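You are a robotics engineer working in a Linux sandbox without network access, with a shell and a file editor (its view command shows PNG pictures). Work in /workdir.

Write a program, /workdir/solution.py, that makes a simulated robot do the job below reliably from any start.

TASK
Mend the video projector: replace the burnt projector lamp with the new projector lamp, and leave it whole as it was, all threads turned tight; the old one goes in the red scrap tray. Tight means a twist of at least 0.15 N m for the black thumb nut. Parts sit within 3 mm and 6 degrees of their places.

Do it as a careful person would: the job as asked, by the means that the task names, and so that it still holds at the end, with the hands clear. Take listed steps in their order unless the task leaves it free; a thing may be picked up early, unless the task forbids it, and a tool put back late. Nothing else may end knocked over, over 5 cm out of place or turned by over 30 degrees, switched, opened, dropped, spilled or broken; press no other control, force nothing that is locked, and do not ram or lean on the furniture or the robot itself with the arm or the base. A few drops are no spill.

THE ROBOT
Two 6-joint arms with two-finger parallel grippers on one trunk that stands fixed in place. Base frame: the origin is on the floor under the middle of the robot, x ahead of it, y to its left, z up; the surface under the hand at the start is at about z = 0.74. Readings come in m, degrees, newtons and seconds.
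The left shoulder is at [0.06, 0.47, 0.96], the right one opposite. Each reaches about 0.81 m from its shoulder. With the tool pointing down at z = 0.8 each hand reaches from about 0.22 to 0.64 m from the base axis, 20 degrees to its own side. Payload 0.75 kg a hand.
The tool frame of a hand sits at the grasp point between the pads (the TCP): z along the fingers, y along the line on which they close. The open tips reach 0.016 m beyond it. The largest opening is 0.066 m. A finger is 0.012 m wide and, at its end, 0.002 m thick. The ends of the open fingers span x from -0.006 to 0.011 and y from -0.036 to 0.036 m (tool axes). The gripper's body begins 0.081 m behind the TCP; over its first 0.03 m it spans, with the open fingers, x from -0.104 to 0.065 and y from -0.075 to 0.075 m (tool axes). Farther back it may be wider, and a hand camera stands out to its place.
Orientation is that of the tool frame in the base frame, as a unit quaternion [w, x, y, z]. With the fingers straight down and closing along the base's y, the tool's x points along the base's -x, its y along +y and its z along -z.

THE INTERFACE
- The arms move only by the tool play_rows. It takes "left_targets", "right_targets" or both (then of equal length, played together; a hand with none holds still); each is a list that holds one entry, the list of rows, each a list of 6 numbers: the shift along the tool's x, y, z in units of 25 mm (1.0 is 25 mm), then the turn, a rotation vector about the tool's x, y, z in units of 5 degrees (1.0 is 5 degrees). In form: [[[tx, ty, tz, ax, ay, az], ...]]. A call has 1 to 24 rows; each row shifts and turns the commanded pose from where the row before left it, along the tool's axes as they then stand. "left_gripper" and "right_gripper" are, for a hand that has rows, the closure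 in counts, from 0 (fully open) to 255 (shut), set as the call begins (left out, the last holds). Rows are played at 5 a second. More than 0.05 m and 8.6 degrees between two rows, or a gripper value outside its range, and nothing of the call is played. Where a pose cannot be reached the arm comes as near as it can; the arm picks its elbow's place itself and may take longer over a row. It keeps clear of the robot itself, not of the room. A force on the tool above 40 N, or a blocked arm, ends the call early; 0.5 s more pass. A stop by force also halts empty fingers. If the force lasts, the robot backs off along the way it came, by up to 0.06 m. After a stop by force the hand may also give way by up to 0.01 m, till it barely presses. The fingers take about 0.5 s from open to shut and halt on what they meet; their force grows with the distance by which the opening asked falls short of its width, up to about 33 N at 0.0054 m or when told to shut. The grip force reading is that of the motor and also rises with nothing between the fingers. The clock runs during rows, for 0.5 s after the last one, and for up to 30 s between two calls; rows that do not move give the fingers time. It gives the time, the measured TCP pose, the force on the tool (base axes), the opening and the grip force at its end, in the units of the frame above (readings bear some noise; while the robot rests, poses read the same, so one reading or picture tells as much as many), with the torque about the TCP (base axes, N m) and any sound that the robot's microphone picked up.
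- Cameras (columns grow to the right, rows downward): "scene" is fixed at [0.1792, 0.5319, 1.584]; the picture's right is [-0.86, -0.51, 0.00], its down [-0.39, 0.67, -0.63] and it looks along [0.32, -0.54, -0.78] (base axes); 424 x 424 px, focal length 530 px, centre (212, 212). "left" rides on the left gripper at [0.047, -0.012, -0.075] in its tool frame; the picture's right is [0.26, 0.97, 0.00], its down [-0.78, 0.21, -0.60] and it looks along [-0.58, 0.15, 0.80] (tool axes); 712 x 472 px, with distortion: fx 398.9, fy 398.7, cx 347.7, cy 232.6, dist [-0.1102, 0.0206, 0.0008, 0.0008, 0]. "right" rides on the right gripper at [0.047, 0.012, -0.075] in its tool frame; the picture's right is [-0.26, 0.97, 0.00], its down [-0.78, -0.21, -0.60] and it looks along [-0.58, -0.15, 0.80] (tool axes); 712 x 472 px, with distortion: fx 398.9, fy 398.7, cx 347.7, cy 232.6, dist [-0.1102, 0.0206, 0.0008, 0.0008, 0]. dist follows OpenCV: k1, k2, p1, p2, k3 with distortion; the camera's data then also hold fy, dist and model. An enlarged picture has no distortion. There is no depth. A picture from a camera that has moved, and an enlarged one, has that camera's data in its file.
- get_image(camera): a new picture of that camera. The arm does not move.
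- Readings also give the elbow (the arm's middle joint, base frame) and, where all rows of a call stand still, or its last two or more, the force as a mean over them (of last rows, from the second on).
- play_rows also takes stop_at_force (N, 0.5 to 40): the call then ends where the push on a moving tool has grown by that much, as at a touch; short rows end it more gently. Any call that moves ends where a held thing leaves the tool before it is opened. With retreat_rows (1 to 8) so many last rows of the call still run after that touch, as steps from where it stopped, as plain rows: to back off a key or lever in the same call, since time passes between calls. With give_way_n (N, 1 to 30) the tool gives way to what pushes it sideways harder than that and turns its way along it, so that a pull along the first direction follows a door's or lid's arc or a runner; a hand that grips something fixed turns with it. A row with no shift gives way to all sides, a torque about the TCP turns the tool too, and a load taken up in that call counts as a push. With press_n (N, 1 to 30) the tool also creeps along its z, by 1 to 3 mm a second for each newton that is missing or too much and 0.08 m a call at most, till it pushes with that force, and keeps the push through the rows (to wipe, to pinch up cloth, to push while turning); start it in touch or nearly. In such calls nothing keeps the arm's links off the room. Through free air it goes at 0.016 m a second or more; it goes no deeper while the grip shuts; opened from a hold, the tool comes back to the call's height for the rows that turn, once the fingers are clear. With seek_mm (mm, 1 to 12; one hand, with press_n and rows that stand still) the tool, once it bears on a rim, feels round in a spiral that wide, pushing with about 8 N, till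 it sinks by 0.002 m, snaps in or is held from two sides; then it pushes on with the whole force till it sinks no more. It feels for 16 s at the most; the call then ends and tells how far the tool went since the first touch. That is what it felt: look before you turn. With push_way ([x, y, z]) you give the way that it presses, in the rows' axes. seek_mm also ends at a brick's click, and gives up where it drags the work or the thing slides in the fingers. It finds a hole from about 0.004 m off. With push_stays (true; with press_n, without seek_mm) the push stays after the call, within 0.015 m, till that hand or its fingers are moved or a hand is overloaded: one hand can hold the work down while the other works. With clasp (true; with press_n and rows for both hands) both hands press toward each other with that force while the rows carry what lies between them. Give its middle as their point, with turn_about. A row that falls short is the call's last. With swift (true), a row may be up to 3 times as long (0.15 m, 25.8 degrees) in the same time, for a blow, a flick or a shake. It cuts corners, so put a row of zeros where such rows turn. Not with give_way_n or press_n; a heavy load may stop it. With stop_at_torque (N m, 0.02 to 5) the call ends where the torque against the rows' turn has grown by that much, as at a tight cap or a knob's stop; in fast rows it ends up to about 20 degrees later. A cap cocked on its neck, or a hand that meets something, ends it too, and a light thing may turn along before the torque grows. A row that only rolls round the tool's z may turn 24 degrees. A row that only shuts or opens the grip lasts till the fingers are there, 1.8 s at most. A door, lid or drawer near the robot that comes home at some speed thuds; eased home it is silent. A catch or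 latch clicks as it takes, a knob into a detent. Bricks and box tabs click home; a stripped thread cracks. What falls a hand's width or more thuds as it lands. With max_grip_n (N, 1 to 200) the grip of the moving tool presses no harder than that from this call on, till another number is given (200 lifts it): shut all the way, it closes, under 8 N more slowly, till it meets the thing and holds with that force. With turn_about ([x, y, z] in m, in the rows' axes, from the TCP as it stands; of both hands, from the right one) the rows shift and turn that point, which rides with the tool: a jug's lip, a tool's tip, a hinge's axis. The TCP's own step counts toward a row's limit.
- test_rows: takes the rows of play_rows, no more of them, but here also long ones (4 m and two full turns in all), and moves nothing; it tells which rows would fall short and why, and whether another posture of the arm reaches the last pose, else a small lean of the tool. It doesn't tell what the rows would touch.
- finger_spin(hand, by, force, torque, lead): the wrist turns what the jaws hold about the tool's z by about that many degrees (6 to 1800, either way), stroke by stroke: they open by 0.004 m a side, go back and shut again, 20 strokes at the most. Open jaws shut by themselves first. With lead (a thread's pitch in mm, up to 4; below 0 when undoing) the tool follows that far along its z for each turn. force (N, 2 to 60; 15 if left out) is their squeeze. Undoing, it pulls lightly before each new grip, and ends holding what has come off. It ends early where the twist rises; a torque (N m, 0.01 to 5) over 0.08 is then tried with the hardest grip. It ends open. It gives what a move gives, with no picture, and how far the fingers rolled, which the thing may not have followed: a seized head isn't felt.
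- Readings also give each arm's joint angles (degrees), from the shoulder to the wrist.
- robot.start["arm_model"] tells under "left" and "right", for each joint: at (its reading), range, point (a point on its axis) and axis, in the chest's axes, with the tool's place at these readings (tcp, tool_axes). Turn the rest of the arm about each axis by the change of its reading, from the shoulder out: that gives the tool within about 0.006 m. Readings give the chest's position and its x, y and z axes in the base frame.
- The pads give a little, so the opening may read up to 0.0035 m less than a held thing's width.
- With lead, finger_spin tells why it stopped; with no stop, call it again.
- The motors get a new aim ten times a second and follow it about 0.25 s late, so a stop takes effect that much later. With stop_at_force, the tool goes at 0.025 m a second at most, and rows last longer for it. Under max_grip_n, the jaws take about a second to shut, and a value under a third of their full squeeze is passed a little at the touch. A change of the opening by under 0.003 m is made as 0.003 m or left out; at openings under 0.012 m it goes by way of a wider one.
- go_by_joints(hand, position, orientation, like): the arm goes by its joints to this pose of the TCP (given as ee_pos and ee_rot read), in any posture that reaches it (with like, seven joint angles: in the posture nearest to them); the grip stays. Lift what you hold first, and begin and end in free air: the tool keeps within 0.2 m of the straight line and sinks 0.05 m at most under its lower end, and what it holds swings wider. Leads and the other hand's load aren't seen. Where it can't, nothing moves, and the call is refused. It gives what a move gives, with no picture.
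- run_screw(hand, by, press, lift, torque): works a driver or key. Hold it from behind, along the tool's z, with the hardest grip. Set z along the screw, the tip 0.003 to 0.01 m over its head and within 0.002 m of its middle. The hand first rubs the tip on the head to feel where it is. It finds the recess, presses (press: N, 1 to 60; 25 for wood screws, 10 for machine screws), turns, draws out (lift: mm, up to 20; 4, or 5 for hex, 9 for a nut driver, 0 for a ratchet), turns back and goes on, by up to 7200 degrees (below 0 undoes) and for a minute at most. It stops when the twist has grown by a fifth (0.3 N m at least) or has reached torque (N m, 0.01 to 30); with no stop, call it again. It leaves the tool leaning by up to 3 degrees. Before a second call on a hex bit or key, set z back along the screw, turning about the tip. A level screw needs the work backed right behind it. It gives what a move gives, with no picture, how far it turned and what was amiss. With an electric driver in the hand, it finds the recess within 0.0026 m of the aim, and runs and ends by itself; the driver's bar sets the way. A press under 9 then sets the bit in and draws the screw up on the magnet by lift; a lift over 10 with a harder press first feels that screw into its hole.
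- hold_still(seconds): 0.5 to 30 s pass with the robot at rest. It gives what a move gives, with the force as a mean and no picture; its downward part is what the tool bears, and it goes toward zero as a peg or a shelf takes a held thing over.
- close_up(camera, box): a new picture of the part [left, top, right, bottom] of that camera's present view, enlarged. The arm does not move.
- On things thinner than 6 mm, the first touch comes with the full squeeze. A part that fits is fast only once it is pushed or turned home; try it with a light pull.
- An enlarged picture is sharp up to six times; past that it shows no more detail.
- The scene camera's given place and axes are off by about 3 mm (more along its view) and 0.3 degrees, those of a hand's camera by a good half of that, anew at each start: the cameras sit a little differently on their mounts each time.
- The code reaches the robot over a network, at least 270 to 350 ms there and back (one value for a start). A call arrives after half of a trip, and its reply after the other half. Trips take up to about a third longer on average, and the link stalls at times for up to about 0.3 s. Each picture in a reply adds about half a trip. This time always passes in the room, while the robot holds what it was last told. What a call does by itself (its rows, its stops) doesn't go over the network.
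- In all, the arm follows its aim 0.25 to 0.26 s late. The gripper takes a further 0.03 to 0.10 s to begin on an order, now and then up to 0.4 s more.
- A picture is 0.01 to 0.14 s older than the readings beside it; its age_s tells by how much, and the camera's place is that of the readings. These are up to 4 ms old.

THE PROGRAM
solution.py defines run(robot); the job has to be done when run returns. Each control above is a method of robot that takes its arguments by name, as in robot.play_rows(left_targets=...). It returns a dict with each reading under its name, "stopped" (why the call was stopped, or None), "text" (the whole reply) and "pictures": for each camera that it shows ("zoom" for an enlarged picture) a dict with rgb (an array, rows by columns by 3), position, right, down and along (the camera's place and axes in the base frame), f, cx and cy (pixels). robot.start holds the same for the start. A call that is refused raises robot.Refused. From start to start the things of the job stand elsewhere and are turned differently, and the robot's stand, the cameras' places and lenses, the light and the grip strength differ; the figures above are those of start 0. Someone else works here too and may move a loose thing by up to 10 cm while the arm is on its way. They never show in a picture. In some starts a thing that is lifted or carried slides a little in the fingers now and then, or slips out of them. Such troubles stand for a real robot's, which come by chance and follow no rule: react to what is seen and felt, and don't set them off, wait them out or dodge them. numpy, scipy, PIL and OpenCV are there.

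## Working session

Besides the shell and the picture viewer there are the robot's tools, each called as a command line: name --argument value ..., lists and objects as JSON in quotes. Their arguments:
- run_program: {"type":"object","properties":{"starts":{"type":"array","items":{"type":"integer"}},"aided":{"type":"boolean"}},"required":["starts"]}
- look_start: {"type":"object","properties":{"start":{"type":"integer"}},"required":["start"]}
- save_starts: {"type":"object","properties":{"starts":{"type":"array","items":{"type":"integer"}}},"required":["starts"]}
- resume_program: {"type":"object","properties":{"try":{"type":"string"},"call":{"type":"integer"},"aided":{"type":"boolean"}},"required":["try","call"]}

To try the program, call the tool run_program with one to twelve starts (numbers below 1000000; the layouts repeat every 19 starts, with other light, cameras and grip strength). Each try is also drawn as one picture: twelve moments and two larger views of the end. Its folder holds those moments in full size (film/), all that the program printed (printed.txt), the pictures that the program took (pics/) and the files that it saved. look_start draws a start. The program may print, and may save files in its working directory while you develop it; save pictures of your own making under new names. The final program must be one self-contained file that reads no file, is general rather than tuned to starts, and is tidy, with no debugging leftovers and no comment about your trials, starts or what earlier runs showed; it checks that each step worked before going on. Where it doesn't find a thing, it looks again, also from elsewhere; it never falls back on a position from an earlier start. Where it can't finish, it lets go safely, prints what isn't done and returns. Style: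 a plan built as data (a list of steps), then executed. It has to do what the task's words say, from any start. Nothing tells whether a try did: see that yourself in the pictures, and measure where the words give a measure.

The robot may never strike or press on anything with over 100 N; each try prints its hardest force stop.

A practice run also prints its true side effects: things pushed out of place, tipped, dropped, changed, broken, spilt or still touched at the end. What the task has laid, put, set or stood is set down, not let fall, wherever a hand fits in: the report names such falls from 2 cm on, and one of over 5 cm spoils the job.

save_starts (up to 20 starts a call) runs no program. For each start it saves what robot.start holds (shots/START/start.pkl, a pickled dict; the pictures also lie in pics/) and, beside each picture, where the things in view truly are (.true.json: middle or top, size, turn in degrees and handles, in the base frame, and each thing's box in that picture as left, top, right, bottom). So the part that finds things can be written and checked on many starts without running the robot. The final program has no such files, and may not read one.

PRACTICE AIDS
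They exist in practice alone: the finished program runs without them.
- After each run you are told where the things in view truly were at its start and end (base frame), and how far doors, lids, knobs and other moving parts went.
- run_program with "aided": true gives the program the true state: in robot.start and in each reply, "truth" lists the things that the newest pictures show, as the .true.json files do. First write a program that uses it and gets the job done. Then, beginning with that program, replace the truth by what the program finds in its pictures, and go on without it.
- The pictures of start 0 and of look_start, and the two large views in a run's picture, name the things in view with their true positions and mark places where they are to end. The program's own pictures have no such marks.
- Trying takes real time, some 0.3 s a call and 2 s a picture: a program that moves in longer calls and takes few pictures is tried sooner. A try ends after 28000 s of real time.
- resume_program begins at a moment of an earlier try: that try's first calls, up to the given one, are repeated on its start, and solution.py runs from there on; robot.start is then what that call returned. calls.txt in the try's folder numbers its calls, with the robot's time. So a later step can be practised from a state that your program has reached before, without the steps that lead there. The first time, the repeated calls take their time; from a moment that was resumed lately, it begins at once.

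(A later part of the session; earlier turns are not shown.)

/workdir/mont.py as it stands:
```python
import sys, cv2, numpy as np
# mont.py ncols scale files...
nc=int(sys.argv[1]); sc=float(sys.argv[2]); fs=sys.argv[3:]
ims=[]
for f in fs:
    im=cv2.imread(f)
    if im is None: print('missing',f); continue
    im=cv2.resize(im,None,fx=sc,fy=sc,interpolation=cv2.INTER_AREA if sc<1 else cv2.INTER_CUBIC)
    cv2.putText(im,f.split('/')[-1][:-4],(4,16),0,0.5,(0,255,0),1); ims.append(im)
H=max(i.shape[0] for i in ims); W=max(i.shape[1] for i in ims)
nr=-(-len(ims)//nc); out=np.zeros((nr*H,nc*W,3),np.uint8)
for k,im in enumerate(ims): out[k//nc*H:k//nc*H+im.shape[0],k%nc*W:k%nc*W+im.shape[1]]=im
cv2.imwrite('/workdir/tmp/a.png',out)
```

run_program --starts '[209,212,214,215,218,227,210,216]'

```text
start 209: the program ran to its end; ended at 277 s after 158 calls; force stops 0; side effects: none; picture: runs/024_start209/film.png
truly, at the start (base frame, m): new projector lamp middle [0.446, 0.273, 0.786], turned 65.0 degrees; grey lamp cover middle [0.447, -0.035, 0.848], turned -90.0 degrees; black thumb nut middle [0.447, 0.021, 0.858], turned -90.0 degrees; black thumb nut middle [0.447, -0.091, 0.858], turned -90.0 degrees; red scrap tray top [0.497, -0.225, 0.756], turned 90.0 degrees; video projector middle [0.439, 0.02, 0.807], turned -90.0 degrees; blue screen spray middle [0.272, -0.34, 0.795], turned -90.0 degrees; red scrap tray middle [0.497, -0.225, 0.766], turned -90.0 degrees; green polish jar middle [0.272, 0.362, 0.769], turned -90.0 degrees; blue job board middle [0.507, 0.01, 0.746], turned -90.0 degrees; red screen brush middle [0.268, 0.422, 0.785], turned -90.0 degrees; yellow swab tube middle [0.268, -0.398, 0.78], turned -90.0 degrees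; purple screen cloth middle [0.413, -0.4, 0.759], its own corners [[0.345, -0.309, 0.759], [0.418, -0.391, 0.741], [0.466, -0.445, 0.741], [0.441, -0.297, 0.74]], 24% lying open; projector leaflet middle [0.682, 0.01, 0.885], turned -90.0 degrees; orange dust blower middle [0.582, -0.355, 0.792], turned -90.0 degrees; screen care caddy middle [0.452, 0.435, 0.755], turned -90.0 degrees
truly, at the end (base frame, m): new projector lamp middle [0.446, 0.273, 0.786], turned 65.0 degrees; grey lamp cover middle [0.447, -0.035, 0.848], turned -90.0 degrees; black thumb nut middle [0.447, 0.021, 0.858], turned -90.0 degrees; red screen brush middle [0.268, 0.422, 0.785], turned -90.0 degrees; yellow swab tube middle [0.268, -0.398, 0.78], turned -90.0 degrees; blue screen spray middle [0.272, -0.34, 0.795], turned -90.0 degrees; green polish jar middle [0.272, 0.362, 0.769], turned -90.0 degrees; purple screen cloth middle [0.413, -0.4, 0.759], its own corners [[0.345, -0.309, 0.759], [0.418, -0.391, 0.741], [0.466, -0.445, 0.741], [0.441, -0.297, 0.74]], 24% lying open; screen care caddy middle [0.452, 0.435, 0.755], turned -90.0 degrees; orange dust blower middle [0.582, -0.355, 0.792], turned -90.0 degrees; red scrap tray middle [0.497, -0.225, 0.766], turned -90.0 degrees; caddy leaflet middle [0.696, 0.54, 0.873], turned -90.0 degrees
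Trouble: dropped on purpose.
Trouble: the right nut isn't where it was.
Trouble: the right nut isn't where it was.
Trouble: the right nut isn't where it was.
Trouble: the right nut isn't where it was.
Trouble: the right nut isn't where it was.
Not done 2 lay_aside ['right nut']

start 212: the program ran to its end; ended at 1257 s after 757 calls; force stops 0; side effects: none; picture: runs/024_start212/film.png
truly, at the start (base frame, m): new projector lamp middle [0.457, 0.156, 0.786], turned -14.0 degrees; grey lamp cover middle [0.447, -0.135, 0.848], turned -90.0 degrees; black thumb nut middle [0.447, -0.079, 0.858], turned -90.0 degrees; black thumb nut middle [0.447, -0.191, 0.858], turned -90.0 degrees; red scrap tray top [0.497, -0.325, 0.756], turned 90.0 degrees; video projector middle [0.439, -0.08, 0.807], turned -90.0 degrees; blue job board middle [0.507, -0.09, 0.746], turned -90.0 degrees; green polish jar middle [0.272, 0.262, 0.769], turned -90.0 degrees; projector leaflet middle [0.682, -0.09, 0.885], turned -90.0 degrees; red screen brush middle [0.268, 0.322, 0.785], turned -90.0 degrees; screen care caddy middle [0.452, 0.335, 0.755], turned -90.0 degrees; blue screen spray middle [0.272, -0.44, 0.795], turned -90.0 degrees; red scrap tray middle [0.497, -0.325, 0.766], turned -90.0 degrees
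truly, at the end (base frame, m): new projector lamp middle [0.447, -0.136, 0.812], turned -89.0 degrees; orange retaining bar middle [0.447, -0.135, 0.839], turned -90.0 degrees; grey lamp cover middle [0.447, -0.137, 0.848], turned -90.0 degrees; black thumb nut middle [0.272, -0.249, 0.759], turned -19.0 degrees; black thumb nut middle [0.457, -0.202, 0.863], turned -132.0 degrees; burnt projector lamp middle [0.487, -0.324, 0.79], turned -89.0 degrees; blue screen spray middle [0.272, -0.44, 0.795], turned -90.0 degrees; yellow swab tube middle [0.268, -0.498, 0.78], turned -90.0 degrees; red screen brush middle [0.268, 0.322, 0.785], turned -90.0 degrees; purple screen cloth middle [0.413, -0.5, 0.759], its own corners [[0.345, -0.409, 0.759], [0.418, -0.491, 0.741], [0.466, -0.545, 0.741], [0.442, -0.397, 0.74]], 24% lying open; grey replacement remote middle [0.337, 0.555, 0.749], turned 2.0 degrees; screen care caddy middle [0.452, 0.335, 0.755], turned -90.0 degrees; red scrap tray middle [0.497, -0.325, 0.766], turned -90.0 degrees; orange dust blower middle [0.582, -0.455, 0.792], turned -90.0 degrees; red tape gun middle [0.41, 0.66, 0.769], turned 0.0 degrees; caddy leaflet middle [0.697, 0.44, 0.873], turned -90.0 degrees
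Trouble: dropped on purpose.
Trouble: the right nut isn't where it was.
Trouble: the right nut isn't where it was.
Trouble: the right nut isn't where it was.
Trouble: dropped on purpose.
Trouble: dropped on purpose.
Trouble: dropped on purpose.
Trouble: dropped on purpose.
Trouble: dropped on purpose.
Trouble: dropped on purpose.
Trouble: dropped on purpose.
Trouble: dropped on purpose.
Trouble: the right nut doesn't sit right.
Trouble: the right nut doesn't sit right.
Trouble: the right nut is out of reach.
Trouble: the right nut is out of reach.
Trouble: the right nut is out of reach.
Not done 11 fit ['right nut']

start 214: the program ran to its end; ended at 427 s after 224 calls; force stops 0; side effects: none; picture: runs/024_start214/film.png
truly, at the start (base frame, m): new projector lamp middle [0.438, 0.373, 0.786], turned -9.0 degrees; grey lamp cover middle [0.447, 0.065, 0.848], turned -90.0 degrees; black thumb nut middle [0.447, 0.121, 0.858], turned -90.0 degrees; black thumb nut middle [0.447, 0.009, 0.858], turned -90.0 degrees; red scrap tray top [0.497, -0.125, 0.756], turned 90.0 degrees; blue screen spray middle [0.272, -0.24, 0.795], turned -90.0 degrees; video projector middle [0.439, 0.12, 0.807], turned -90.0 degrees; red scrap tray middle [0.497, -0.125, 0.766], turned -90.0 degrees; yellow swab tube middle [0.268, -0.298, 0.78], turned -90.0 degrees; purple screen cloth middle [0.413, -0.3, 0.759], its own corners [[0.345, -0.21, 0.759], [0.418, -0.292, 0.741], [0.466, -0.346, 0.741], [0.441, -0.197, 0.74]], 24% lying open; blue job board middle [0.507, 0.11, 0.746], turned -90.0 degrees; orange dust blower middle [0.582, -0.255, 0.792], turned -90.0 degrees; projector leaflet middle [0.682, 0.11, 0.885], turned -90.0 degrees; green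 polish jar middle [0.272, 0.462, 0.769], turned -90.0 degrees; red screen brush middle [0.268, 0.522, 0.785], turned -90.0 degrees
truly, at the end (base frame, m): new projector lamp middle [0.438, 0.373, 0.786], turned -9.0 degrees; grey lamp cover middle [0.447, 0.065, 0.848], turned -90.0 degrees; black thumb nut middle [0.447, 0.121, 0.858], turned -90.0 degrees; black thumb nut middle [0.513, -0.038, 0.759], turned -22.0 degrees; red scrap tray top [0.497, -0.125, 0.756], turned 90.0 degrees; green polish jar middle [0.272, 0.462, 0.769], turned -90.0 degrees; red screen brush middle [0.268, 0.522, 0.785], turned -90.0 degrees; yellow swab tube middle [0.268, -0.298, 0.78], turned -90.0 degrees; purple screen cloth middle [0.413, -0.3, 0.759], its own corners [[0.345, -0.21, 0.759], [0.418, -0.292, 0.741], [0.466, -0.346, 0.741], [0.441, -0.197, 0.74]], 24% lying open; blue screen spray middle [0.272, -0.24, 0.795], turned -90.0 degrees; screen care caddy middle [0.452, 0.535, 0.755], turned -90.0 degrees; video projector middle [0.439, 0.12, 0.807], turned -90.0 degrees; orange dust blower middle [0.582, -0.255, 0.792], turned -90.0 degrees; red scrap tray middle [0.497, -0.125, 0.766], turned -90.0 degrees; blue job board middle [0.507, 0.11, 0.746], turned -90.0 degrees
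Trouble: dropped on purpose.
Trouble: the right nut is not to be seen.
Trouble: the right nut is not to be seen.
Trouble: the right nut is not to be seen.
Trouble: the right nut is out of reach.
Trouble: the right nut is out of reach.
Not done 2 lay_aside ['right nut']

start 215: the program ran to its end; ended at 1392 s after 848 calls; force stops 0; side effects: none; picture: runs/024_start215/film.png
truly, at the start (base frame, m): new projector lamp middle [0.593, 0.176, 0.786], turned -108.0 degrees; grey lamp cover middle [0.497, -0.135, 0.848], turned -90.0 degrees; black thumb nut middle [0.497, -0.079, 0.858], turned -90.0 degrees; black thumb nut middle [0.497, -0.191, 0.858], turned -90.0 degrees; red scrap tray top [0.547, -0.325, 0.756], turned 90.0 degrees; blue screen spray middle [0.322, -0.44, 0.795], turned -90.0 degrees; yellow swab tube middle [0.318, -0.498, 0.78], turned -90.0 degrees; video projector middle [0.489, -0.08, 0.807], turned -90.0 degrees; red scrap tray middle [0.547, -0.325, 0.766], turned -90.0 degrees; green polish jar middle [0.322, 0.262, 0.769], turned -90.0 degrees; purple screen cloth middle [0.463, -0.5, 0.759], its own corners [[0.395, -0.41, 0.759], [0.468, -0.492, 0.741], [0.516, -0.546, 0.741], [0.491, -0.397, 0.74]], 24% lying open; red screen brush middle [0.318, 0.322, 0.785], turned -90.0 degrees; blue job board middle [0.557, -0.09, 0.746], turned -90.0 degrees; orange dust blower middle [0.632, -0.455, 0.792], turned -90.0 degrees
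truly, at the end (base frame, m): new projector lamp middle [0.492, -0.14, 0.812], turned -91.0 degrees; orange retaining bar middle [0.491, -0.14, 0.839], turned -91.0 degrees; grey lamp cover middle [0.492, -0.139, 0.848], turned -91.0 degrees; black thumb nut middle [0.492, -0.083, 0.864], turned -115.0 degrees; black thumb nut middle [0.49, -0.195, 0.864], turned -2.0 degrees; burnt projector lamp middle [0.539, -0.326, 0.79], turned -91.0 degrees; blue screen spray middle [0.322, -0.44, 0.795], turned -90.0 degrees; yellow swab tube middle [0.318, -0.498, 0.78], turned -90.0 degrees; red screen brush middle [0.318, 0.322, 0.785], turned -90.0 degrees; green polish jar middle [0.322, 0.262, 0.769], turned -90.0 degrees; purple screen cloth middle [0.463, -0.5, 0.759], its own corners [[0.395, -0.41, 0.759], [0.468, -0.492, 0.741], [0.516, -0.546, 0.741], [0.491, -0.397, 0.74]], 24% lying open; screen care caddy middle [0.502, 0.335, 0.755], turned -90.0 degrees; red scrap tray middle [0.547, -0.325, 0.766], turned -90.0 degrees; orange dust blower middle [0.632, -0.455, 0.792], turned -90.0 degrees
Trouble: dropped on purpose.
Trouble: dropped on purpose.
Trouble: the left nut isn't where it was.
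Trouble: the left nut isn't where it was.
Trouble: the left nut isn't where it was.
Trouble: dropped on purpose.
Trouble: dropped on purpose.
Trouble: dropped on purpose.
Trouble: dropped on purpose.
Trouble: dropped on purpose.
Trouble: dropped on purpose.
Trouble: dropped on purpose.
Trouble: the right nut isn't where it was.
Trouble: dropped on purpose.
Trouble: the left nut isn't where it was.
Trouble: the left nut isn't where it was.
Trouble: the left nut isn't where it was.

start 218: the program ran to its end; ended at 685 s after 354 calls; force stops 0; side effects: pj cover on the floor; picture: runs/024_start218/film.png
truly, at the start (base frame, m): new projector lamp middle [0.435, 0.315, 0.786], turned -26.0 degrees; grey lamp cover middle [0.447, 0.015, 0.848], turned -90.0 degrees; black thumb nut middle [0.447, 0.071, 0.858], turned -90.0 degrees; black thumb nut middle [0.447, -0.041, 0.858], turned -90.0 degrees; red scrap tray top [0.497, -0.175, 0.756], turned 90.0 degrees; video projector middle [0.439, 0.07, 0.807], turned -90.0 degrees; red scrap tray middle [0.497, -0.175, 0.766], turned -90.0 degrees; blue screen spray middle [0.272, -0.29, 0.795], turned -90.0 degrees; blue job board middle [0.507, 0.06, 0.746], turned -90.0 degrees; yellow swab tube middle [0.268, -0.348, 0.78], turned -90.0 degrees; purple screen cloth middle [0.413, -0.35, 0.759], its own corners [[0.345, -0.26, 0.759], [0.418, -0.342, 0.741], [0.466, -0.396, 0.741], [0.441, -0.247, 0.74]], 24% lying open; green polish jar middle [0.272, 0.412, 0.769], turned -90.0 degrees; orange dust blower middle [0.582, -0.305, 0.792], turned -90.0 degrees; projector leaflet middle [0.682, 0.06, 0.885], turned -90.0 degrees; red screen brush middle [0.268, 0.472, 0.785], turned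 -90.0 degrees
truly, at the end (base frame, m): new projector lamp middle [0.435, 0.315, 0.786], turned -26.0 degrees; orange retaining bar middle [0.442, 0.016, 0.839], turned -91.0 degrees; grey lamp cover middle [0.278, 0.599, 0.018], turned 139.0 degrees; black thumb nut middle [0.262, 0.193, 0.759], turned -11.0 degrees; black thumb nut middle [0.268, -0.149, 0.759], turned -100.0 degrees; burnt projector lamp middle [0.442, 0.016, 0.812], turned -91.0 degrees; red scrap tray top [0.497, -0.175, 0.756], turned 90.0 degrees; red screen brush middle [0.268, 0.472, 0.785], turned -90.0 degrees; green polish jar middle [0.272, 0.412, 0.769], turned -90.0 degrees; yellow swab tube middle [0.268, -0.348, 0.78], turned -90.0 degrees; blue screen spray middle [0.272, -0.29, 0.795], turned -90.0 degrees; purple screen cloth middle [0.413, -0.35, 0.759], its own corners [[0.345, -0.26, 0.759], [0.418, -0.342, 0.741], [0.466, -0.396, 0.741], [0.441, -0.247, 0.74]], 24% lying open; screen care caddy middle [0.452, 0.485, 0.755], turned -90.0 degrees; orange dust blower middle [0.582, -0.305, 0.792], turned -90.0 degrees; red scrap tray middle [0.497, -0.175, 0.766], turned -90.0 degrees; video projector middle [0.435, 0.071, 0.807], turned -91.0 degrees
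Trouble: dropped on purpose.
Trouble: the right nut isn't where it was.
Trouble: the right nut isn't where it was.
Trouble: dropped on purpose.
Trouble: dropped on purpose.
Trouble: the left arm was stopped in row 7 (left hand): the held thing left the tool; the commanded pose is now the measured one.
Trouble: the cover is out of reach.
Trouble: the cover is out of reach.
Trouble: the cover is out of reach.
Trouble: the cover is out of reach.
Not done 5 lay_aside ['cover']

start 227: the program ran to its end; ended at 1453 s after 888 calls; force stops 0; side effects: none; picture: runs/024_start227/film.png
truly, at the start (base frame, m): new projector lamp middle [0.508, 0.206, 0.786], turned 22.0 degrees; grey lamp cover middle [0.497, -0.085, 0.848], turned -90.0 degrees; black thumb nut middle [0.497, -0.029, 0.858], turned -90.0 degrees; black thumb nut middle [0.497, -0.141, 0.858], turned -90.0 degrees; red scrap tray top [0.547, -0.275, 0.756], turned 90.0 degrees; green polish jar middle [0.322, 0.312, 0.769], turned -90.0 degrees; video projector middle [0.489, -0.03, 0.807], turned -90.0 degrees; blue screen spray middle [0.322, -0.39, 0.795], turned -90.0 degrees; red screen brush middle [0.318, 0.372, 0.785], turned -90.0 degrees; yellow swab tube middle [0.318, -0.448, 0.78], turned -90.0 degrees; red scrap tray middle [0.547, -0.275, 0.766], turned -90.0 degrees; blue job board middle [0.557, -0.04, 0.746], turned -90.0 degrees
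truly, at the end (base frame, m): new projector lamp middle [0.491, -0.089, 0.812], turned -91.0 degrees; orange retaining bar middle [0.491, -0.089, 0.839], turned -91.0 degrees; grey lamp cover middle [0.491, -0.088, 0.848], turned -91.0 degrees; black thumb nut middle [0.492, -0.032, 0.864], turned -116.0 degrees; black thumb nut middle [0.491, -0.144, 0.864], turned -9.0 degrees; burnt projector lamp middle [0.548, -0.276, 0.79], turned -90.0 degrees; blue screen spray middle [0.322, -0.39, 0.795], turned -90.0 degrees; yellow swab tube middle [0.318, -0.448, 0.78], turned -90.0 degrees; red screen brush middle [0.318, 0.372, 0.785], turned -90.0 degrees; green polish jar middle [0.322, 0.312, 0.769], turned -90.0 degrees; purple screen cloth middle [0.463, -0.45, 0.759], its own corners [[0.395, -0.36, 0.759], [0.468, -0.442, 0.741], [0.516, -0.496, 0.741], [0.491, -0.347, 0.74]], 24% lying open; grey replacement remote middle [0.387, 0.605, 0.749], turned 2.0 degrees; screen care caddy middle [0.502, 0.385, 0.755], turned -90.0 degrees; red scrap tray middle [0.547, -0.275, 0.766], turned -90.0 degrees; orange dust blower middle [0.632, -0.405, 0.792], turned -90.0 degrees; red tape gun middle [0.461, 0.71, 0.769], turned 0.0 degrees
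Trouble: dropped on purpose.
Trouble: the right nut isn't where it was.
Trouble: the right nut isn't where it was.
Trouble: the right nut isn't where it was.
Trouble: the right nut isn't where it was.
Trouble: dropped on purpose.
Trouble: the left nut isn't where it was.
Trouble: dropped on purpose.
Trouble: dropped on purpose.
Trouble: dropped on purpose.
Trouble: dropped on purpose.
Trouble: dropped on purpose.
Trouble: dropped on purpose.
Trouble: dropped on purpose.
Trouble: the right nut isn't where it was.
Trouble: the right nut isn't where it was.
Trouble: the right nut isn't where it was.
Trouble: the right nut isn't where it was.
Trouble: dropped on purpose.
Trouble: the left nut isn't where it was.
Trouble: the left nut isn't where it was.

start 210: the program ran to its end; ended at 1299 s after 785 calls; force stops 0; side effects: none; picture: runs/024_start210/film.png
truly, at the start (base frame, m): new projector lamp middle [0.466, 0.241, 0.786], turned -51.0 degrees; grey lamp cover middle [0.447, -0.035, 0.848], turned -90.0 degrees; black thumb nut middle [0.447, 0.021, 0.858], turned -90.0 degrees; black thumb nut middle [0.447, -0.091, 0.858], turned -90.0 degrees; red scrap tray top [0.497, -0.225, 0.756], turned 90.0 degrees; video projector middle [0.439, 0.02, 0.807], turned -90.0 degrees; blue screen spray middle [0.272, -0.34, 0.795], turned -90.0 degrees; red scrap tray middle [0.497, -0.225, 0.766], turned -90.0 degrees; yellow swab tube middle [0.268, -0.398, 0.78], turned -90.0 degrees; purple screen cloth middle [0.413, -0.4, 0.759], its own corners [[0.345, -0.31, 0.759], [0.418, -0.392, 0.741], [0.466, -0.446, 0.741], [0.441, -0.297, 0.74]], 24% lying open; blue job board middle [0.507, 0.01, 0.746], turned -90.0 degrees; orange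 dust blower middle [0.582, -0.355, 0.792], turned -90.0 degrees; green polish jar middle [0.272, 0.362, 0.769], turned -90.0 degrees; projector leaflet middle [0.682, 0.01, 0.885], turned -90.0 degrees; red screen brush middle [0.268, 0.422, 0.785], turned -90.0 degrees
truly, at the end (base frame, m): grey lamp cover middle [0.443, -0.037, 0.848], turned -91.0 degrees; black thumb nut middle [0.445, 0.02, 0.864], turned -75.0 degrees; black thumb nut middle [0.443, -0.092, 0.864], turned -23.0 degrees; burnt projector lamp middle [0.496, -0.225, 0.79], turned -89.0 degrees; yellow swab tube middle [0.268, -0.398, 0.78], turned -90.0 degrees; blue screen spray middle [0.272, -0.34, 0.795], turned -90.0 degrees; purple screen cloth middle [0.413, -0.4, 0.759], its own corners [[0.345, -0.31, 0.759], [0.418, -0.392, 0.741], [0.466, -0.446, 0.741], [0.441, -0.297, 0.74]], 24% lying open; screen care caddy middle [0.452, 0.435, 0.755], turned -90.0 degrees; orange dust blower middle [0.582, -0.355, 0.792], turned -90.0 degrees; red scrap tray middle [0.497, -0.225, 0.766], turned -90.0 degrees
Trouble: dropped on purpose.
Trouble: the right nut isn't where it was.
Trouble: the right nut isn't where it was.
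Trouble: dropped on purpose.
Trouble: the left nut isn't where it was.
Trouble: dropped on purpose.
Trouble: dropped on purpose.
Trouble: the right arm was stopped in row 6 (right hand): the held thing left the tool; the commanded pose is now the measured one.
Trouble: dropped on purpose.
Trouble: dropped on purpose.
Trouble: dropped on purpose.
Trouble: dropped on purpose.
Trouble: dropped on purpose.
Trouble: the right nut isn't where it was.
Trouble: dropped on purpose.
Trouble: the left nut isn't where it was.
Trouble: the left nut isn't where it was.

start 216: the program ran to its end; ended at 1248 s after 734 calls; force stops 0; side effects: none; picture: runs/024_start216/film.png
truly, at the start (base frame, m): new projector lamp middle [0.439, 0.115, 0.786], turned -14.0 degrees; grey lamp cover middle [0.447, -0.135, 0.848], turned -90.0 degrees; black thumb nut middle [0.447, -0.079, 0.858], turned -90.0 degrees; black thumb nut middle [0.447, -0.191, 0.858], turned -90.0 degrees; red scrap tray top [0.497, -0.325, 0.756], turned 90.0 degrees; video projector middle [0.439, -0.08, 0.807], turned -90.0 degrees; green polish jar middle [0.272, 0.262, 0.769], turned -90.0 degrees; red screen brush middle [0.268, 0.322, 0.785], turned -90.0 degrees; blue job board middle [0.507, -0.09, 0.746], turned -90.0 degrees; red scrap tray middle [0.497, -0.325, 0.766], turned -90.0 degrees; blue screen spray middle [0.272, -0.44, 0.795], turned -90.0 degrees; screen care caddy middle [0.452, 0.335, 0.755], turned -90.0 degrees; projector leaflet middle [0.682, -0.09, 0.885], turned -90.0 degrees; yellow swab tube middle [0.268, -0.498, 0.78], turned -90.0 degrees; purple screen cloth middle [0.413, -0.5, 0.759], its own corners [[0.345, -0.41, 0.759], [0.418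, -0.492, 0.741], [0.466, -0.546, 0.741], [0.441, -0.397, 0.74]], 24% lying open; orange dust blower middle [0.582, -0.455, 0.792], turned -90.0 degrees
truly, at the end (base frame, m): new projector lamp middle [0.442, -0.137, 0.812], turned -91.0 degrees; orange retaining bar middle [0.443, -0.137, 0.839], turned -92.0 degrees; grey lamp cover middle [0.444, -0.137, 0.848], turned -91.0 degrees; black thumb nut middle [0.444, -0.081, 0.864], turned -24.0 degrees; black thumb nut middle [0.442, -0.193, 0.864], turned -2.0 degrees; burnt projector lamp middle [0.487, -0.327, 0.79], turned -90.0 degrees; blue screen spray middle [0.272, -0.44, 0.795], turned -90.0 degrees; yellow swab tube middle [0.268, -0.498, 0.78], turned -90.0 degrees; purple screen cloth middle [0.413, -0.5, 0.759], its own corners [[0.345, -0.41, 0.759], [0.418, -0.492, 0.741], [0.466, -0.546, 0.741], [0.441, -0.397, 0.74]], 24% lying open; red scrap tray middle [0.497, -0.325, 0.766], turned -90.0 degrees; orange dust blower middle [0.582, -0.455, 0.792], turned -90.0 degrees; video projector middle [0.436, -0.082, 0.807], turned -91.0 degrees
Trouble: dropped on purpose.
Trouble: the right nut isn't where it was.
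Trouble: the right nut isn't where it was.
Trouble: dropped on purpose.
Trouble: the left nut isn't where it was.
Trouble: dropped on purpose.
Trouble: dropped on purpose.
Trouble: dropped on purpose.
Trouble: dropped on purpose.
Trouble: dropped on purpose.
Trouble: dropped on purpose.
Trouble: dropped on purpose.
Trouble: dropped on purpose.
Trouble: the left nut isn't where it was.
Trouble: the left nut isn't where it was.
```

```bash
cd /workdir && for r in runs/024_start*; do echo "== $r"; awk '/INJECT/{printf "\n%s", substr($0,8); n=0} /stray/{if(n++<1) printf "  ->%s", substr($0,16)}' $r/log.txt; echo; done | cut -c1-150; sed -n '/===== 5/,$p' runs/024_start218/log.txt | cut -c1-150
```

```text
== runs/024_start209

INJECT right nut 33  [ -1.8 -58.1  59.3]  -> [-15.8 -66.4  24.6][ 1.9 32.3 41.8] tilt 32
== runs/024_start210

INJECT right nut 32  [ -0.5 -56.3  58.0]  -> [ -0.2 -56.0  25.4][ 0.2 -0.2  0.1] tilt 0
INJECT left nut 34  [ 0.1 55.7 61.3]  -> [-0.3 56.1 26.5][  0.7   1.6 -51.4] tilt 2
INJECT cover 45  [-1.0 -1.0 45.1]  -> [-0.4  0.1  0.3][-0.3 -0.1  0.1] tilt 0
INJECT bar 33  [ 0.4 -1.1 32.7]  -> [ 0.1  0.3 -0.2][ 0.1 -0.2 -0.1] tilt 0
INJECT old lamp 44  [ -0.8   0.1 -10.2]  -> [ -1.1  -0.5 -52.1][0.0 0.3 0.6] tilt 0
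INJECT new lamp 55  [ 20.4 278.7 -22.9]  -> [ 19.6 277.3 -78.2][-0.4  0.8 40.6] tilt 1
INJECT bar 34  [-165.4  -32.0  -44.3]  -> [-165.7  -31.5  -77.7][ 0.3 -0.4  0.1] tilt 0
INJECT cover 44  [ -90.3 -180.2  -34.4]  -> [ -91.1 -179.2  -78.0][0.2 0.1 0.0] tilt 0
INJECT right nut 44  [-176.1 -161.0  -34.5]  -> [-176.1 -161.5  -75.1][ 0.3 -6.4 53.0] tilt 6
INJECT left nut 63  [-179.9  164.8  -14.1]  -> [-180.4  163.4  -75.1][  0.2  -8.3 -59.6] tilt 8
== runs/024_start212

INJECT right nut 33  [ -2.4 -58.4  58.9]  -> [ -92.6 -102.0  -73.6][ 8.7  2.2 36.6] tilt 9
INJECT left nut 29  [-1.1 55.6 55.4]  -> [ 0.5 56.1 27.0][ 0.5 -7.5 48.3] tilt 7
INJECT cover 59  [-1.4 -2.2 58.5]  -> [-0.6 -1.2 -0.2][-0.0  0.4  0.7] tilt 0
INJECT bar 59  [-1.3 -2.1 59.1]  -> [ 0.1 -0.8 -0.5][-0.0 -1.1  0.1] tilt 1
INJECT old lamp 52  [-2.8 -1.9 -0.3]  -> [ -1.4   0.3 -52.1][0.0 0.2 0.6] tilt 0
INJECT new lamp 37  [ 13.8 285.3 -41.0]  -> [ 13.5 284.5 -77.9][-0.1  0.3 76.4] tilt 0
INJECT bar 36  [-164.8   -2.4  -41.9]  -> [-164.9   -2.5  -77.8][-0.3 -1.0 -0.1] tilt 1
INJECT cover 43  [ -91.8 -180.6  -35.1]  -> [ -92.6 -179.9  -77.8][0.3 0.2 0.0] tilt 0
INJECT right nut 55  [-184.5 -163.6  -22.2]  -> [-184.0 -163.8  -73.9][-3.1 -7.3 38.1] tilt 8
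== runs/024_start214

INJECT right nut 34  [  1.9 -56.9  61.5]  -> [   6.2 -274.3  -67.6][  8.2  22.4 -50.7] tilt 23
== runs/024_start215

INJECT right nut 31  [ -1.4 -56.5  57.9]  -> [  0.4 -56.4  26.8][-0.7 -5.0 28.9] tilt 5
INJECT left nut 32  [-1.7 54.9 59.3]  -> [-0.7 56.6 26.1][ 0.1 -0.1  0.0] tilt 0
INJECT cover 43  [-2.2 -1.7 43.3]  -> [ 3.2  0.0 14.9][ -0.1 -18.2   0.2] tilt 18
INJECT bar 58  [-0.8 -1.2 58.6]  -> [ 0.1 -0.1 21.9][10.2 -8.6  0.3] tilt 13
INJECT old lamp 44  [-1.5 -0.7 -8.3]  -> [ -1.0  -0.7 -52.1][0.1 0.2 0.6] tilt 0
INJECT new lamp 38  [ 97.9 311.4 -39.7]  -> [ 95.9 313.6 -83.5][  0.4   0.2 -17.6] tilt 0
INJECT bar 52  [-166.6    1.3  -26.0]  -> [-166.4    0.8  -78.3][-0.6 -1.6  0.1] tilt 2
INJECT cover 54  [ -92.5 -180.8  -24.7]  -> [ -91.6 -180.4  -78.7][0.1 0.0 0.4] tilt 0
INJECT right nut 40  [-175.8 -162.8  -38.8]  -> [-175.3 -162.7  -76.8][ 1.8 -4.5 32.2] tilt 5
INJECT left nut 26  [-178.8 -105.8  -51.9]  -> [-177.2 -104.7  -75.9][ 0.8 -9.4 43.9] tilt 9
== runs/024_start216

INJECT right nut 33  [ -1.4 -57.0  59.0]  -> [  0.4 -56.5  26.5][-0.3 -6.4 35.1] tilt 6
INJECT left nut 33  [ 0.1 56.1 59.0]  -> [ 1.0 56.0 27.0][-0.2 -6.6 52.9] tilt 6
INJECT cover 34  [-2.6 -2.1 34.4]  -> [ 3.1 -1.2 14.6][ -0.3 -18.0  -0.3] tilt 18
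INJECT bar 57  [-0.2  0.1 56.6]  -> [ 0.2 -0.3 -0.8][-0.4 -1.0 -0.1] tilt 1
INJECT old lamp 55  [-1.6 -2.1  3.1]  -> [ -0.8  -0.9 -52.6][-0.0  0.3 -0.1] tilt 0
INJECT new lamp 74  [-12.3 257.5  -3.4]  -> [-14.8 257.8 -78.0][ 0.1  0.3 76.9] tilt 0
INJECT bar 68  [-164.9   -4.1   -9.1]  -> [-164.0   -4.2  -78.1][-0.5 -1.6 -0.7] tilt 2
INJECT cover 60  [ -91.3 -180.7  -18.1]  -> [ -90.9 -181.8  -77.8][-0.2 -0.1  0.5] tilt 0
INJECT right nut 72  [-174.6 -161.7   -6.4]  -> [-174.6 -161.9  -71.6][-0.2 -7.8 40.4] tilt 8
INJECT left nut 45  [-179.7 -101.0  -33.2]  -> [-178.4 -101.3  -73.4][ 0.0 -8.1 48.4] tilt 8
== runs/024_start218

INJECT right nut 31  [ -0.8 -56.4  57.7]  -> [ -0.5 -55.2  26.6][ 0.2 -0.1 -0.1] tilt 0
INJECT left nut 31  [ 0.1 57.2 57.6]  -> [ 0.6 56.1 25.8][  0.3  -1.8 -44.3] tilt 2
INJECT cover 64  [ 0.0  0.3 63.9]  -> [-0.7 -1.8 -1.1][-0.2 -0.1 -1.5] tilt 0
== runs/024_start227

INJECT right nut 33  [ -0.1 -57.0  59.6]  -> [ -0.2 -56.6  26.2][ 0.3 -0.1  0.0] tilt 0
INJECT left nut 31  [-2.8 55.6 58.2]  -> [-0.9 56.4 26.9][ 0.1 -0.2 -0.3] tilt 0
INJECT cover 44  [-1.3 -2.0 44.0]  -> [-0.6 -2.6 15.0][-0.2 -0.0 -0.2] tilt 0
INJECT bar 37  [-1.6 -0.9 37.2]  -> [-0.4  0.0  0.4][-0.0 -0.4 -0.4] tilt 0
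INJECT old lamp 26  [ -1.5  -1.2 -26.5]  -> [ -0.7  -0.5 -52.3][-0.0  0.3  0.5] tilt 0
INJECT new lamp 74  [ 13.2 276.2  -3.9]  -> [ 13.7 276.7 -77.5][  0.1  -0.4 111.3] tilt 0
INJECT bar 59  [ -57.2 -166.7  -18.7]  -> [ -57.6 -167.4  -78.1][-0.1 -0.4  5.0] tilt 0
INJECT cover 69  [-164.9   -2.7   -9.5]  -> [-164.7   -2.6  -78.1][-0.0 -0.0  0.0] tilt 0
INJECT right nut 51  [-179.0 -163.3  -27.3]  -> [-178.0 -163.3  -75.6][-0.7 -5.5 32.5] tilt 6
INJECT left nut 70  [-166.9 -105.5   -7.7]  -> [-163.4 -105.3  -74.7][ 0.7 -4.4 39.0] tilt 4
 561.7 ===== 5 lay_aside ['cover']
 561.7   grip cover ('left', 12, 0)
 568.7 v051 sight l cover 0.97/275 0.97/275 OK err [ 7.2  6.0 -0.5][ 5.5  1.9 -4.3] moved [-0.0 -0.0] 0.0
 571.4 v052 sight l cover 0.95/233 0.95/234 OK err [ 7.6  5.6 -1.0][ 5.6  1.9 -5.1] moved [-0.0 -0.0] -0.0
 574.0   settle True 1 [-0.7 -1.8  1.9][ 0.4  0.4 -0.3]
 579.1   sink 3 [-0.0 -1.0 -1.7][0.3 0.0 0.2] F [3.1, -4.7, 1.4]
 583.5 v053 load cover 0.98/189 change [ 0.1 -0.1  0.1][ 0.3  0.0 -0.1]
 583.5   spot cover [-150.0  285.0]
 585.8 INJECT cover 64  [ 0.0  0.3 63.9]
 588.8 PRINT Trouble: dropped on purpose.
 595.7   grip cover ('left', 18, 0)
 597.2    stray [-0.7 -1.8 -1.1][-0.2 -0.1 -1.5] tilt 0
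 597.2 v054 sight l cover 0.16/41 0.98/87 0.00/0 0.00/0 0.00/0 0.00/0 0.85/138 0.85/138 0.40/59 OK err [ 7.6  5.6 -1.0][ 5.6  1.9 -5.1] moved [-2.1  0
 597.2   grip cover ('left', 9, 0)
 600.3    stray [-0.0 -1.5  0.5][ 0.2  0.0 -0.6] tilt 0
 600.3 v055 sight l cover 0.97/279 0.97/205 0.00/0 0.00/0 0.00/0 0.00/0 0.97/279 0.37/97 0.26/65 OK err [ 7.6  5.6 -1.0][ 5.6  1.9 -5.1] moved [0.6 0.
 603.5    stray [-0.4 -1.8  0.5][-0.0  0.1 -0.4] tilt 0
 603.5 v056 sight l cover 0.97/243 0.96/177 0.00/0 0.00/0 0.00/0 0.00/0 0.97/243 0.29/67 0.24/43 OK err [ 7.6  5.6 -1.0][ 5.6  1.9 -5.1] moved [-0.3 -
 606.7   settle True 1 [ 0.4 -0.5  0.4][-0.7 -0.0 -0.1]
 611.5   sink 3 [ 0.0  1.1 -2.2][-0.4  0.2  0.4] F [4.5, -6.1, 6.3]
 615.8 v057 load cover 0.99/189 change [-0.2  0.2  0.1][-0.5 -0.1 -0.0]
 615.8   spot cover [-150.0  285.0]
 621.0   !! play_rows stopped in row 7 (left hand): the held thing left the tool; the commanded pose is now the measured one [] 
 621.0 PRINT Trouble: the left arm was stopped in row 7 (left hand): the held thing left the tool; the commanded pose is now the measured one.
 622.7   !! play_rows None ['heard: thud, thud, thud'] 
 626.4   grip cover ('left', 0, 0)
 627.9 v058 sight l cover 0.12/37 0.58/18 0.51/21 0.31/14 0.32/30 0.17/55 0.20/55 0.00/0 0.00/0 FAIL err [ 7.6  5.6 -1.0][ 5.6  1.9 -5.1] moved [0.0 0
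 632.0    stray [  84.9 -111.9  -75.2][ 11.7   2.8 -79.5] tilt 11
 632.0 v059 sight l cover 0.19/66 0.32/56 0.90/65 1.00/18 0.40/132 0.41/138 0.47/86 0.39/117 0.39/103 OK err [ 7.6  5.6 -1.0][ 5.6  1.9 -5.1] moved [ 
 632.0   grip cover ('right', 0, 0)
 646.8 v060 sight r cover 0.14/43 0.00/0 0.16/52 0.21/67 0.20/60 0.17/45 0.22/54 0.21/34 0.15/18 FAIL err [-1.9 -6.2  2.3][3.6 1.4 1.2] moved [0.0 0.0
 657.5 v061 sight r cover 0.26/104 0.64/9 0.44/159 0.42/160 0.42/167 0.43/174 0.41/163 0.31/80 0.36/79 FAIL err [-1.9 -6.2  2.3][3.6 1.4 1.2] moved [0
 666.6 v062 sight r cover 0.23/65 0.32/75 0.46/133 0.33/122 0.35/129 0.34/120 0.35/134 0.30/118 0.28/93 FAIL err [-1.9 -6.2  2.3][3.6 1.4 1.2] moved [
 675.5    stray [  70.0 -143.5  -70.2][-44.8 -43.6 -80.7] tilt 57
 675.5 v063 sight r cover 0.66/129 0.00/0 0.28/78 0.45/64 0.38/55 0.36/46 0.37/41 0.38/38 0.30/25 OK err [-1.9 -6.2  2.3][3.6 1.4 1.2] moved [-14.9 -3
 675.5   grip cover None
 675.5 PRINT Trouble: the cover is out of reach.
 675.5   grip cover None
 675.5 PRINT Trouble: the cover is out of reach.
 675.5   grip cover None
 675.5 PRINT Trouble: the cover is out of reach.
 675.5   grip cover None
 675.5 PRINT Trouble: the cover is out of reach.
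 684.9 PRINT Not done 5 lay_aside ['cover']
```

```bash
cd /workdir && awk '$1>611 && $1<627' runs/024_start218/trace.txt | cut -c1-170; grep -n -A14 "INJECT" runs/024_start209/log.txt | cut -c1-200 | head -24; python3 mont.py 3 0.7 runs/024_start218/v05{8,9}.jpg runs/024_start209/v01{6,7,8,9}.jpg
```

```text
 611.5 l steer<sink<straddle      n 3 z 869.4 off [ 0.0  1.1 -3.4][0.4 0.2 0.4] aim-q  0.06 -0.42  0.89 -0.01 -0.46  0.80 F [ 4 -6  6] w38.2 M-0.07
 613.9 l fingers<pick<lay_aside   n 6 z 869.5 off [ 0.2  1.7 -3.3][0.4 0.2 0.5] aim-q  0.11 -0.31  0.70 -0.01 -0.38  0.73 F [-1  1  2] w11.1 M-0.10
 615.8 l move<move<lift_to        n 5 z 901.0 off [ 0.6 -0.1  0.5][0.4 0.1 0.3] aim-q  0.11 -2.08  1.39  0.10 -1.30  0.53 F [-2  2 -3] w11.1 M-0.03
 618.2 l move<move<lift_to        n 4 z 926.4 off [-0.2  0.6 -1.7][-0.2 -0.1  0.2] aim-q  0.16 -1.49 -0.07  0.04 -0.23  0.31 F [-2  2 -4] w11.1 M0.02
 621.0 l move<move<go_over        n12 z 927.7 off [ 0.0  0.0 -0.0][ 0.0  0.0 -0.0] aim-q  0.00 -1.53  1.74 -0.00 -1.40  0.00 F [ 1 -1  0] w0.0 M0.05
 622.7 l fingers<back_off<attempt n 4 z 927.4 off [-2.7  2.6 -0.3][-0.5 -0.3  0.1] aim-q  0.02 -0.60  0.37 -0.06 -0.38 -0.09 F [ 4 -5  0] w37.9 M-0.00
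 624.9 l move<move<lift_to        n 6 z 975.4 off [-1.6  2.1  0.0][ 0.1 -0.0  0.1] aim-q  0.00 -0.73 -0.50  0.10 -0.27 -0.27 F [-1  0 -4] w37.9 M0.06
 626.4 l fingers<rise<back_off    n 2 z 976.1 off [-1.0  1.8  0.7][-0.1 -0.1  0.1] aim-q  0.08 -0.66 -0.47  0.01 -0.12 -0.16 F [ 1 -2 -1] w65.9 M0.01
49: 197.3 INJECT right nut 33  [ -1.8 -58.1  59.3]
50- 200.1 PRINT Trouble: dropped on purpose.
51- 206.2   grip right nut ('right', 0, 0)
52- 207.4 v018 sight r right nut 0.26/20 0.29/23 0.00/0 0.00/0 0.00/0 0.00/0 0.00/0 0.38/30 0.40/31 FAIL err [-9.4  6.0  0.1][ 1.0 -2.6 -1.2] moved [0.0 0.0] 0.0
53- 209.8    stray [-15.8 -66.4  24.6][ 1.9 32.3 41.8] tilt 32
54- 209.8 v019 sight r right nut 0.40/31 0.53/41 0.74/58 0.38/30 0.70/14 0.35/14 0.74/17 0.96/75 0.96/75 OK err [-9.4  6.0  0.1][ 1.0 -2.6 -1.2] moved [-15.6  -9.2] -1.6
55- 209.8   grip right nut ('right', 0, 0)
56- 212.8    stray [-18.2 -68.3  29.3][-4.1 44.1 41.4] tilt 43
57- 212.8 v020 sight r right nut 0.86/67 0.32/25 0.00/0 0.00/0 0.00/0 0.00/0 0.00/0 0.86/67 0.86/67 OK err [-9.4  6.0  0.1][ 1.0 -2.6 -1.2] moved [-2.5 -1.9] 2.3
58- 212.8   grip right nut ('right', 0, 0)
59- 214.8    stray [-17.8 -68.0  27.9][-5.3 42.4 36.6] tilt 42
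60- 214.8 v021 sight r right nut 0.86/67 0.36/28 0.00/0 0.00/0 0.00/0 0.00/0 0.00/0 0.63/49 0.91/71 OK err [-9.4  6.0  0.1][ 1.0 -2.6 -1.2] moved [0.4 0.3] -4.0
61- 217.2    stray [-15.4 -66.8  24.8][-4.2 31.9 37.4] tilt 32
62- 217.2 v022 sight r right nut 0.81/63 0.21/16 0.00/0 0.00/0 0.00/0 0.00/0 0.00/0 0.85/66 0.82/64 OK err [-9.4  6.0  0.1][ 1.0 -2.6 -1.2] moved [2.4 1.1] 0.1
63- 217.2 PRINT Trouble: the right nut isn't where it was.
```

View /workdir/tmp/a.png

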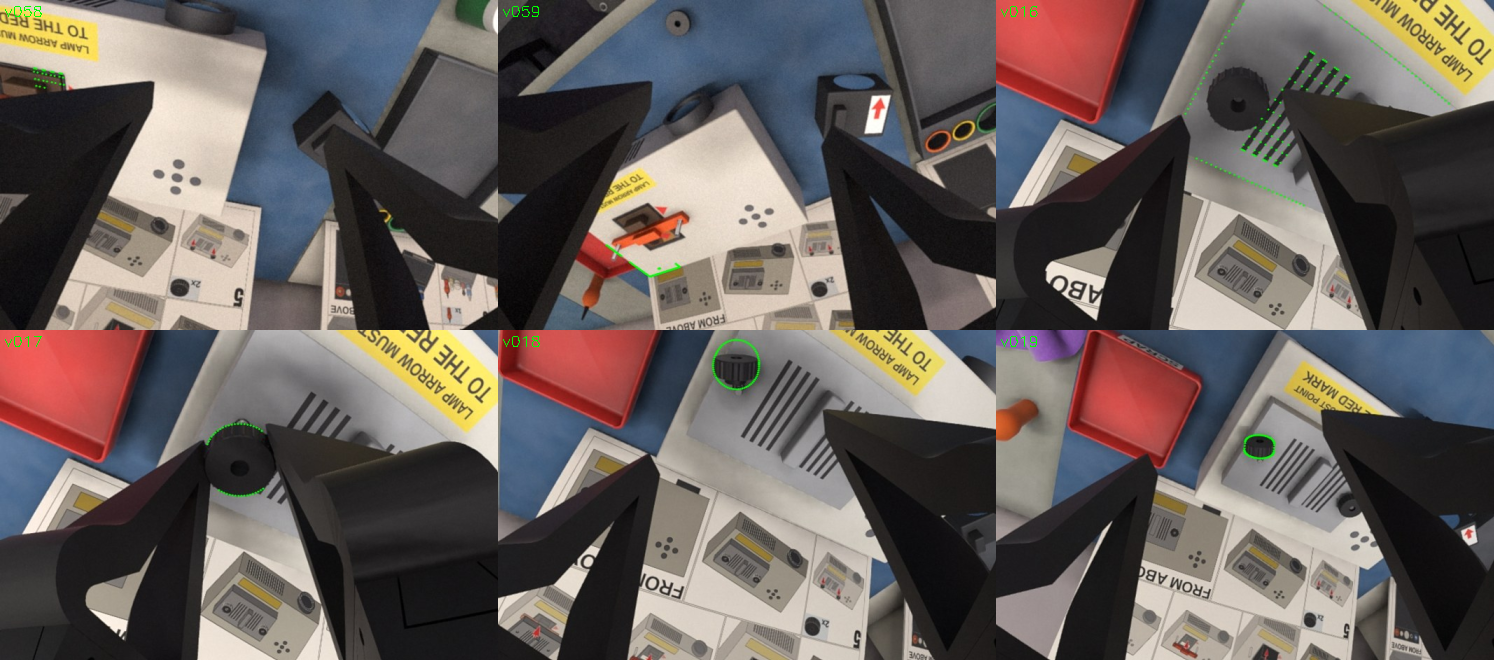

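```bash
cd /workdir && sed -n '/===== 11/,$p' runs/024_start212/log.txt | cut -c1-175 | grep -v "grip right" | sed 's/err .*//; s/0.00\/0 //g' | head -50;  sed -n '/INJECT/,$p' runs/024_start214/log.txt | sed 's/err .*//; s/0.00\/0 //g' | head -12
```

```text
1080.8 ===== 11 fit ['right nut']
1086.6 v117 sight r right nut 0.73/57 0.97/76 OK 
1088.5 v118 sight r right nut 0.97/76 1.00/78 OK 
1091.0 v119 sight r right nut 0.99/77 1.00/78 OK 
1094.4   settle True 2 [-0.4  1.7  2.1][ 0.3 -0.2  0.5]
1099.3   sink 3 [-0.6 -0.2  0.2][ 0.2 -0.2  0.2] F [-1.1, -0.7, 7.7]
1102.8 v120 load right nut 0.98/41 change [-0.4  0.0 -0.9][-0.0 -0.0 -0.0]
1105.2 INJECT right nut 55  [-184.5 -163.6  -22.2]
1108.1 PRINT Trouble: dropped on purpose.
1114.8    stray [-184.0 -163.8  -73.9][-3.1 -7.3 38.1] tilt 8
1114.8 v121 sight r right nut 0.13/10 0.99/77 OK 
1117.2    stray [-182.6 -163.7  -76.6][ -1.1 -11.6  40.4] tilt 11
1117.2 v122 sight r right nut 1.00/78 1.00/78 OK 
1119.8    stray [-181.8 -163.2  -78.0][  0.1 -15.2  38.9] tilt 15
1119.8 v123 sight r right nut 1.00/78 0.99/77 OK 
1125.4   sink 3 [ 0.0 -0.1  0.4][-0.4 -0.3 -0.0] F [0.8, 0.7, 2.7]
1129.1 v124 load right nut 1.00/44 change [2.7 0.0 0.7][-0.0 -0.0 -0.0]
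1136.2 v125 sight r cover 0.75/124 0.84/137 OK 
1136.2 v125 load right nut 0.95/42 change [0.0 0.0 0.0][0.0 0.0 0.0]
1141.4   settle True 3 [-1.0 -0.5 -2.4][-0.1  0.2 -0.0]
1141.4 v126 load right nut 0.98/43 change [0.0 0.0 0.0][0.0 0.0 0.0]
1141.4 v126 sight r cover 0.87/116 0.88/117 OK 
1147.0   settle True 4 [ 0.5 -0.4  1.3][0.5 0.1 0.1]
1154.4   sink 5 [ 1.3 -0.5  2.2][ 0.4 -0.0  0.0] F [-1.7, -0.4, 7.6]
1155.8 v127 load right nut 0.95/42 change [0.0 0.0 0.0][0.0 0.0 0.0]
1155.8 v127 sight r cover 0.84/118 0.85/119 OK 
1166.6   settle False 8 [ 0.7  0.8 -3.3][ 1.1  0.2 -0.2]
1173.7   sink 5 [2.2 0.5 2.4][ 0.9 -0.1  0.3] F [-0.4, -0.2, 7.2]
1175.1 v128 load right nut 0.98/43 change [0.0 0.0 0.0][0.0 0.0 0.0]
1175.1 v128 sight r cover 0.85/121 0.85/121 OK 
1182.0   settle True 5 [-0.1  0.1  2.6][0.5 0.8 0.0]
1190.8   sink 6 [-0.4  0.1 -4.5][ 0.6  0.5 -0.2] F [-0.7, -0.3, 2.2]
1196.1 v129 sight r cover 0.86/202 0.87/205 OK 
1196.1 v129 stands right nut 1.00/78 [ -0.4  -0.7 -10.3][ 0.0 -0.0 -0.0]
1196.1 PRINT Trouble: the right nut doesn't sit right.
1198.1    stray [  0.5 -56.3  17.8][ 1.7 -7.5 -0.2] tilt 8
1198.1 v130 sight r right nut 1.00/78 1.00/78 1.00/78 1.00/78 OK 
1200.1    stray [  1.3 -56.3  17.7][ 2.0 -9.3 -2.1] tilt 9
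1200.1 v131 sight r right nut 1.00/78 1.00/78 1.00/78 0.99/77 OK 
1202.6    stray [  1.7 -55.9  17.3][  3.3 -12.0  -1.9] tilt 12
1202.6 v132 sight r right nut 1.00/78 1.00/78 1.00/78 0.99/77 OK 
1204.9   settle True 1 [-1.5  1.5  0.3][-0.4 -0.7  0.3]
1209.6   sink 3 [-0.7 -0.5  1.0][-0.7 -1.0 -0.0] F [-3.5, -3.1, 4.6]
1213.5 v133 load right nut 0.98/43 change [1.8 0.0 0.4][-0.0 -0.0 -0.0]
1215.3 v134 sight r cover 0.83/136 0.83/136 OK 
1215.3 v134 load right nut 0.98/43 change [0.0 0.0 0.0][0.0 0.0 0.0]
1219.3   settle True 2 [0.4 0.4 0.4][-0.2 -0.2  0.1]
1219.3 v135 load right nut 0.98/42 change [0.0 0.0 0.0][0.0 0.0 0.0]
1219.3 v135 sight r cover 0.87/130 0.87/130 OK 
1227.5   sink 5 [ 1.2 -0.1  1.4][-0.3 -0.2 -0.1] F [0.9, 0.8, 9.7]
 259.4 INJECT right nut 34  [  1.9 -56.9  61.5]
 262.4 PRINT Trouble: dropped on purpose.
 267.8   grip right nut ('left', 15, 0)
 269.3 v020 sight l right nut 0.32/25 0.22/17 0.32/25 0.24/19 0.33/26 FAIL 
 272.1 v021 sight l right nut 0.32/25 0.35/27 0.92/44 0.69/54 0.12/4 0.39/11 0.33/24 0.36/28 1.00/53 FAIL 
 275.6 v022 sight l right nut 0.44/12 0.52/30 0.83/53 FAIL 
 279.9    stray [   6.2 -274.3  -67.6][  8.2  22.4 -50.7] tilt 23
 279.9 v023 sight l right nut 0.78/61 0.71/55 0.46/25 0.51/40 0.62/15 0.96/26 OK 
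 279.9   grip right nut ('right', 9, 45)
 290.5 v024 sight r right nut 0.42/33 0.58/45 0.41/32 FAIL 
 296.4    stray [ 121.5 -323.1  -83.7][  9.9  -6.2 -47.0] tilt 11
 296.4 v025 sight r right nut 0.47/37 0.78/61 0.45/35 OK 
```

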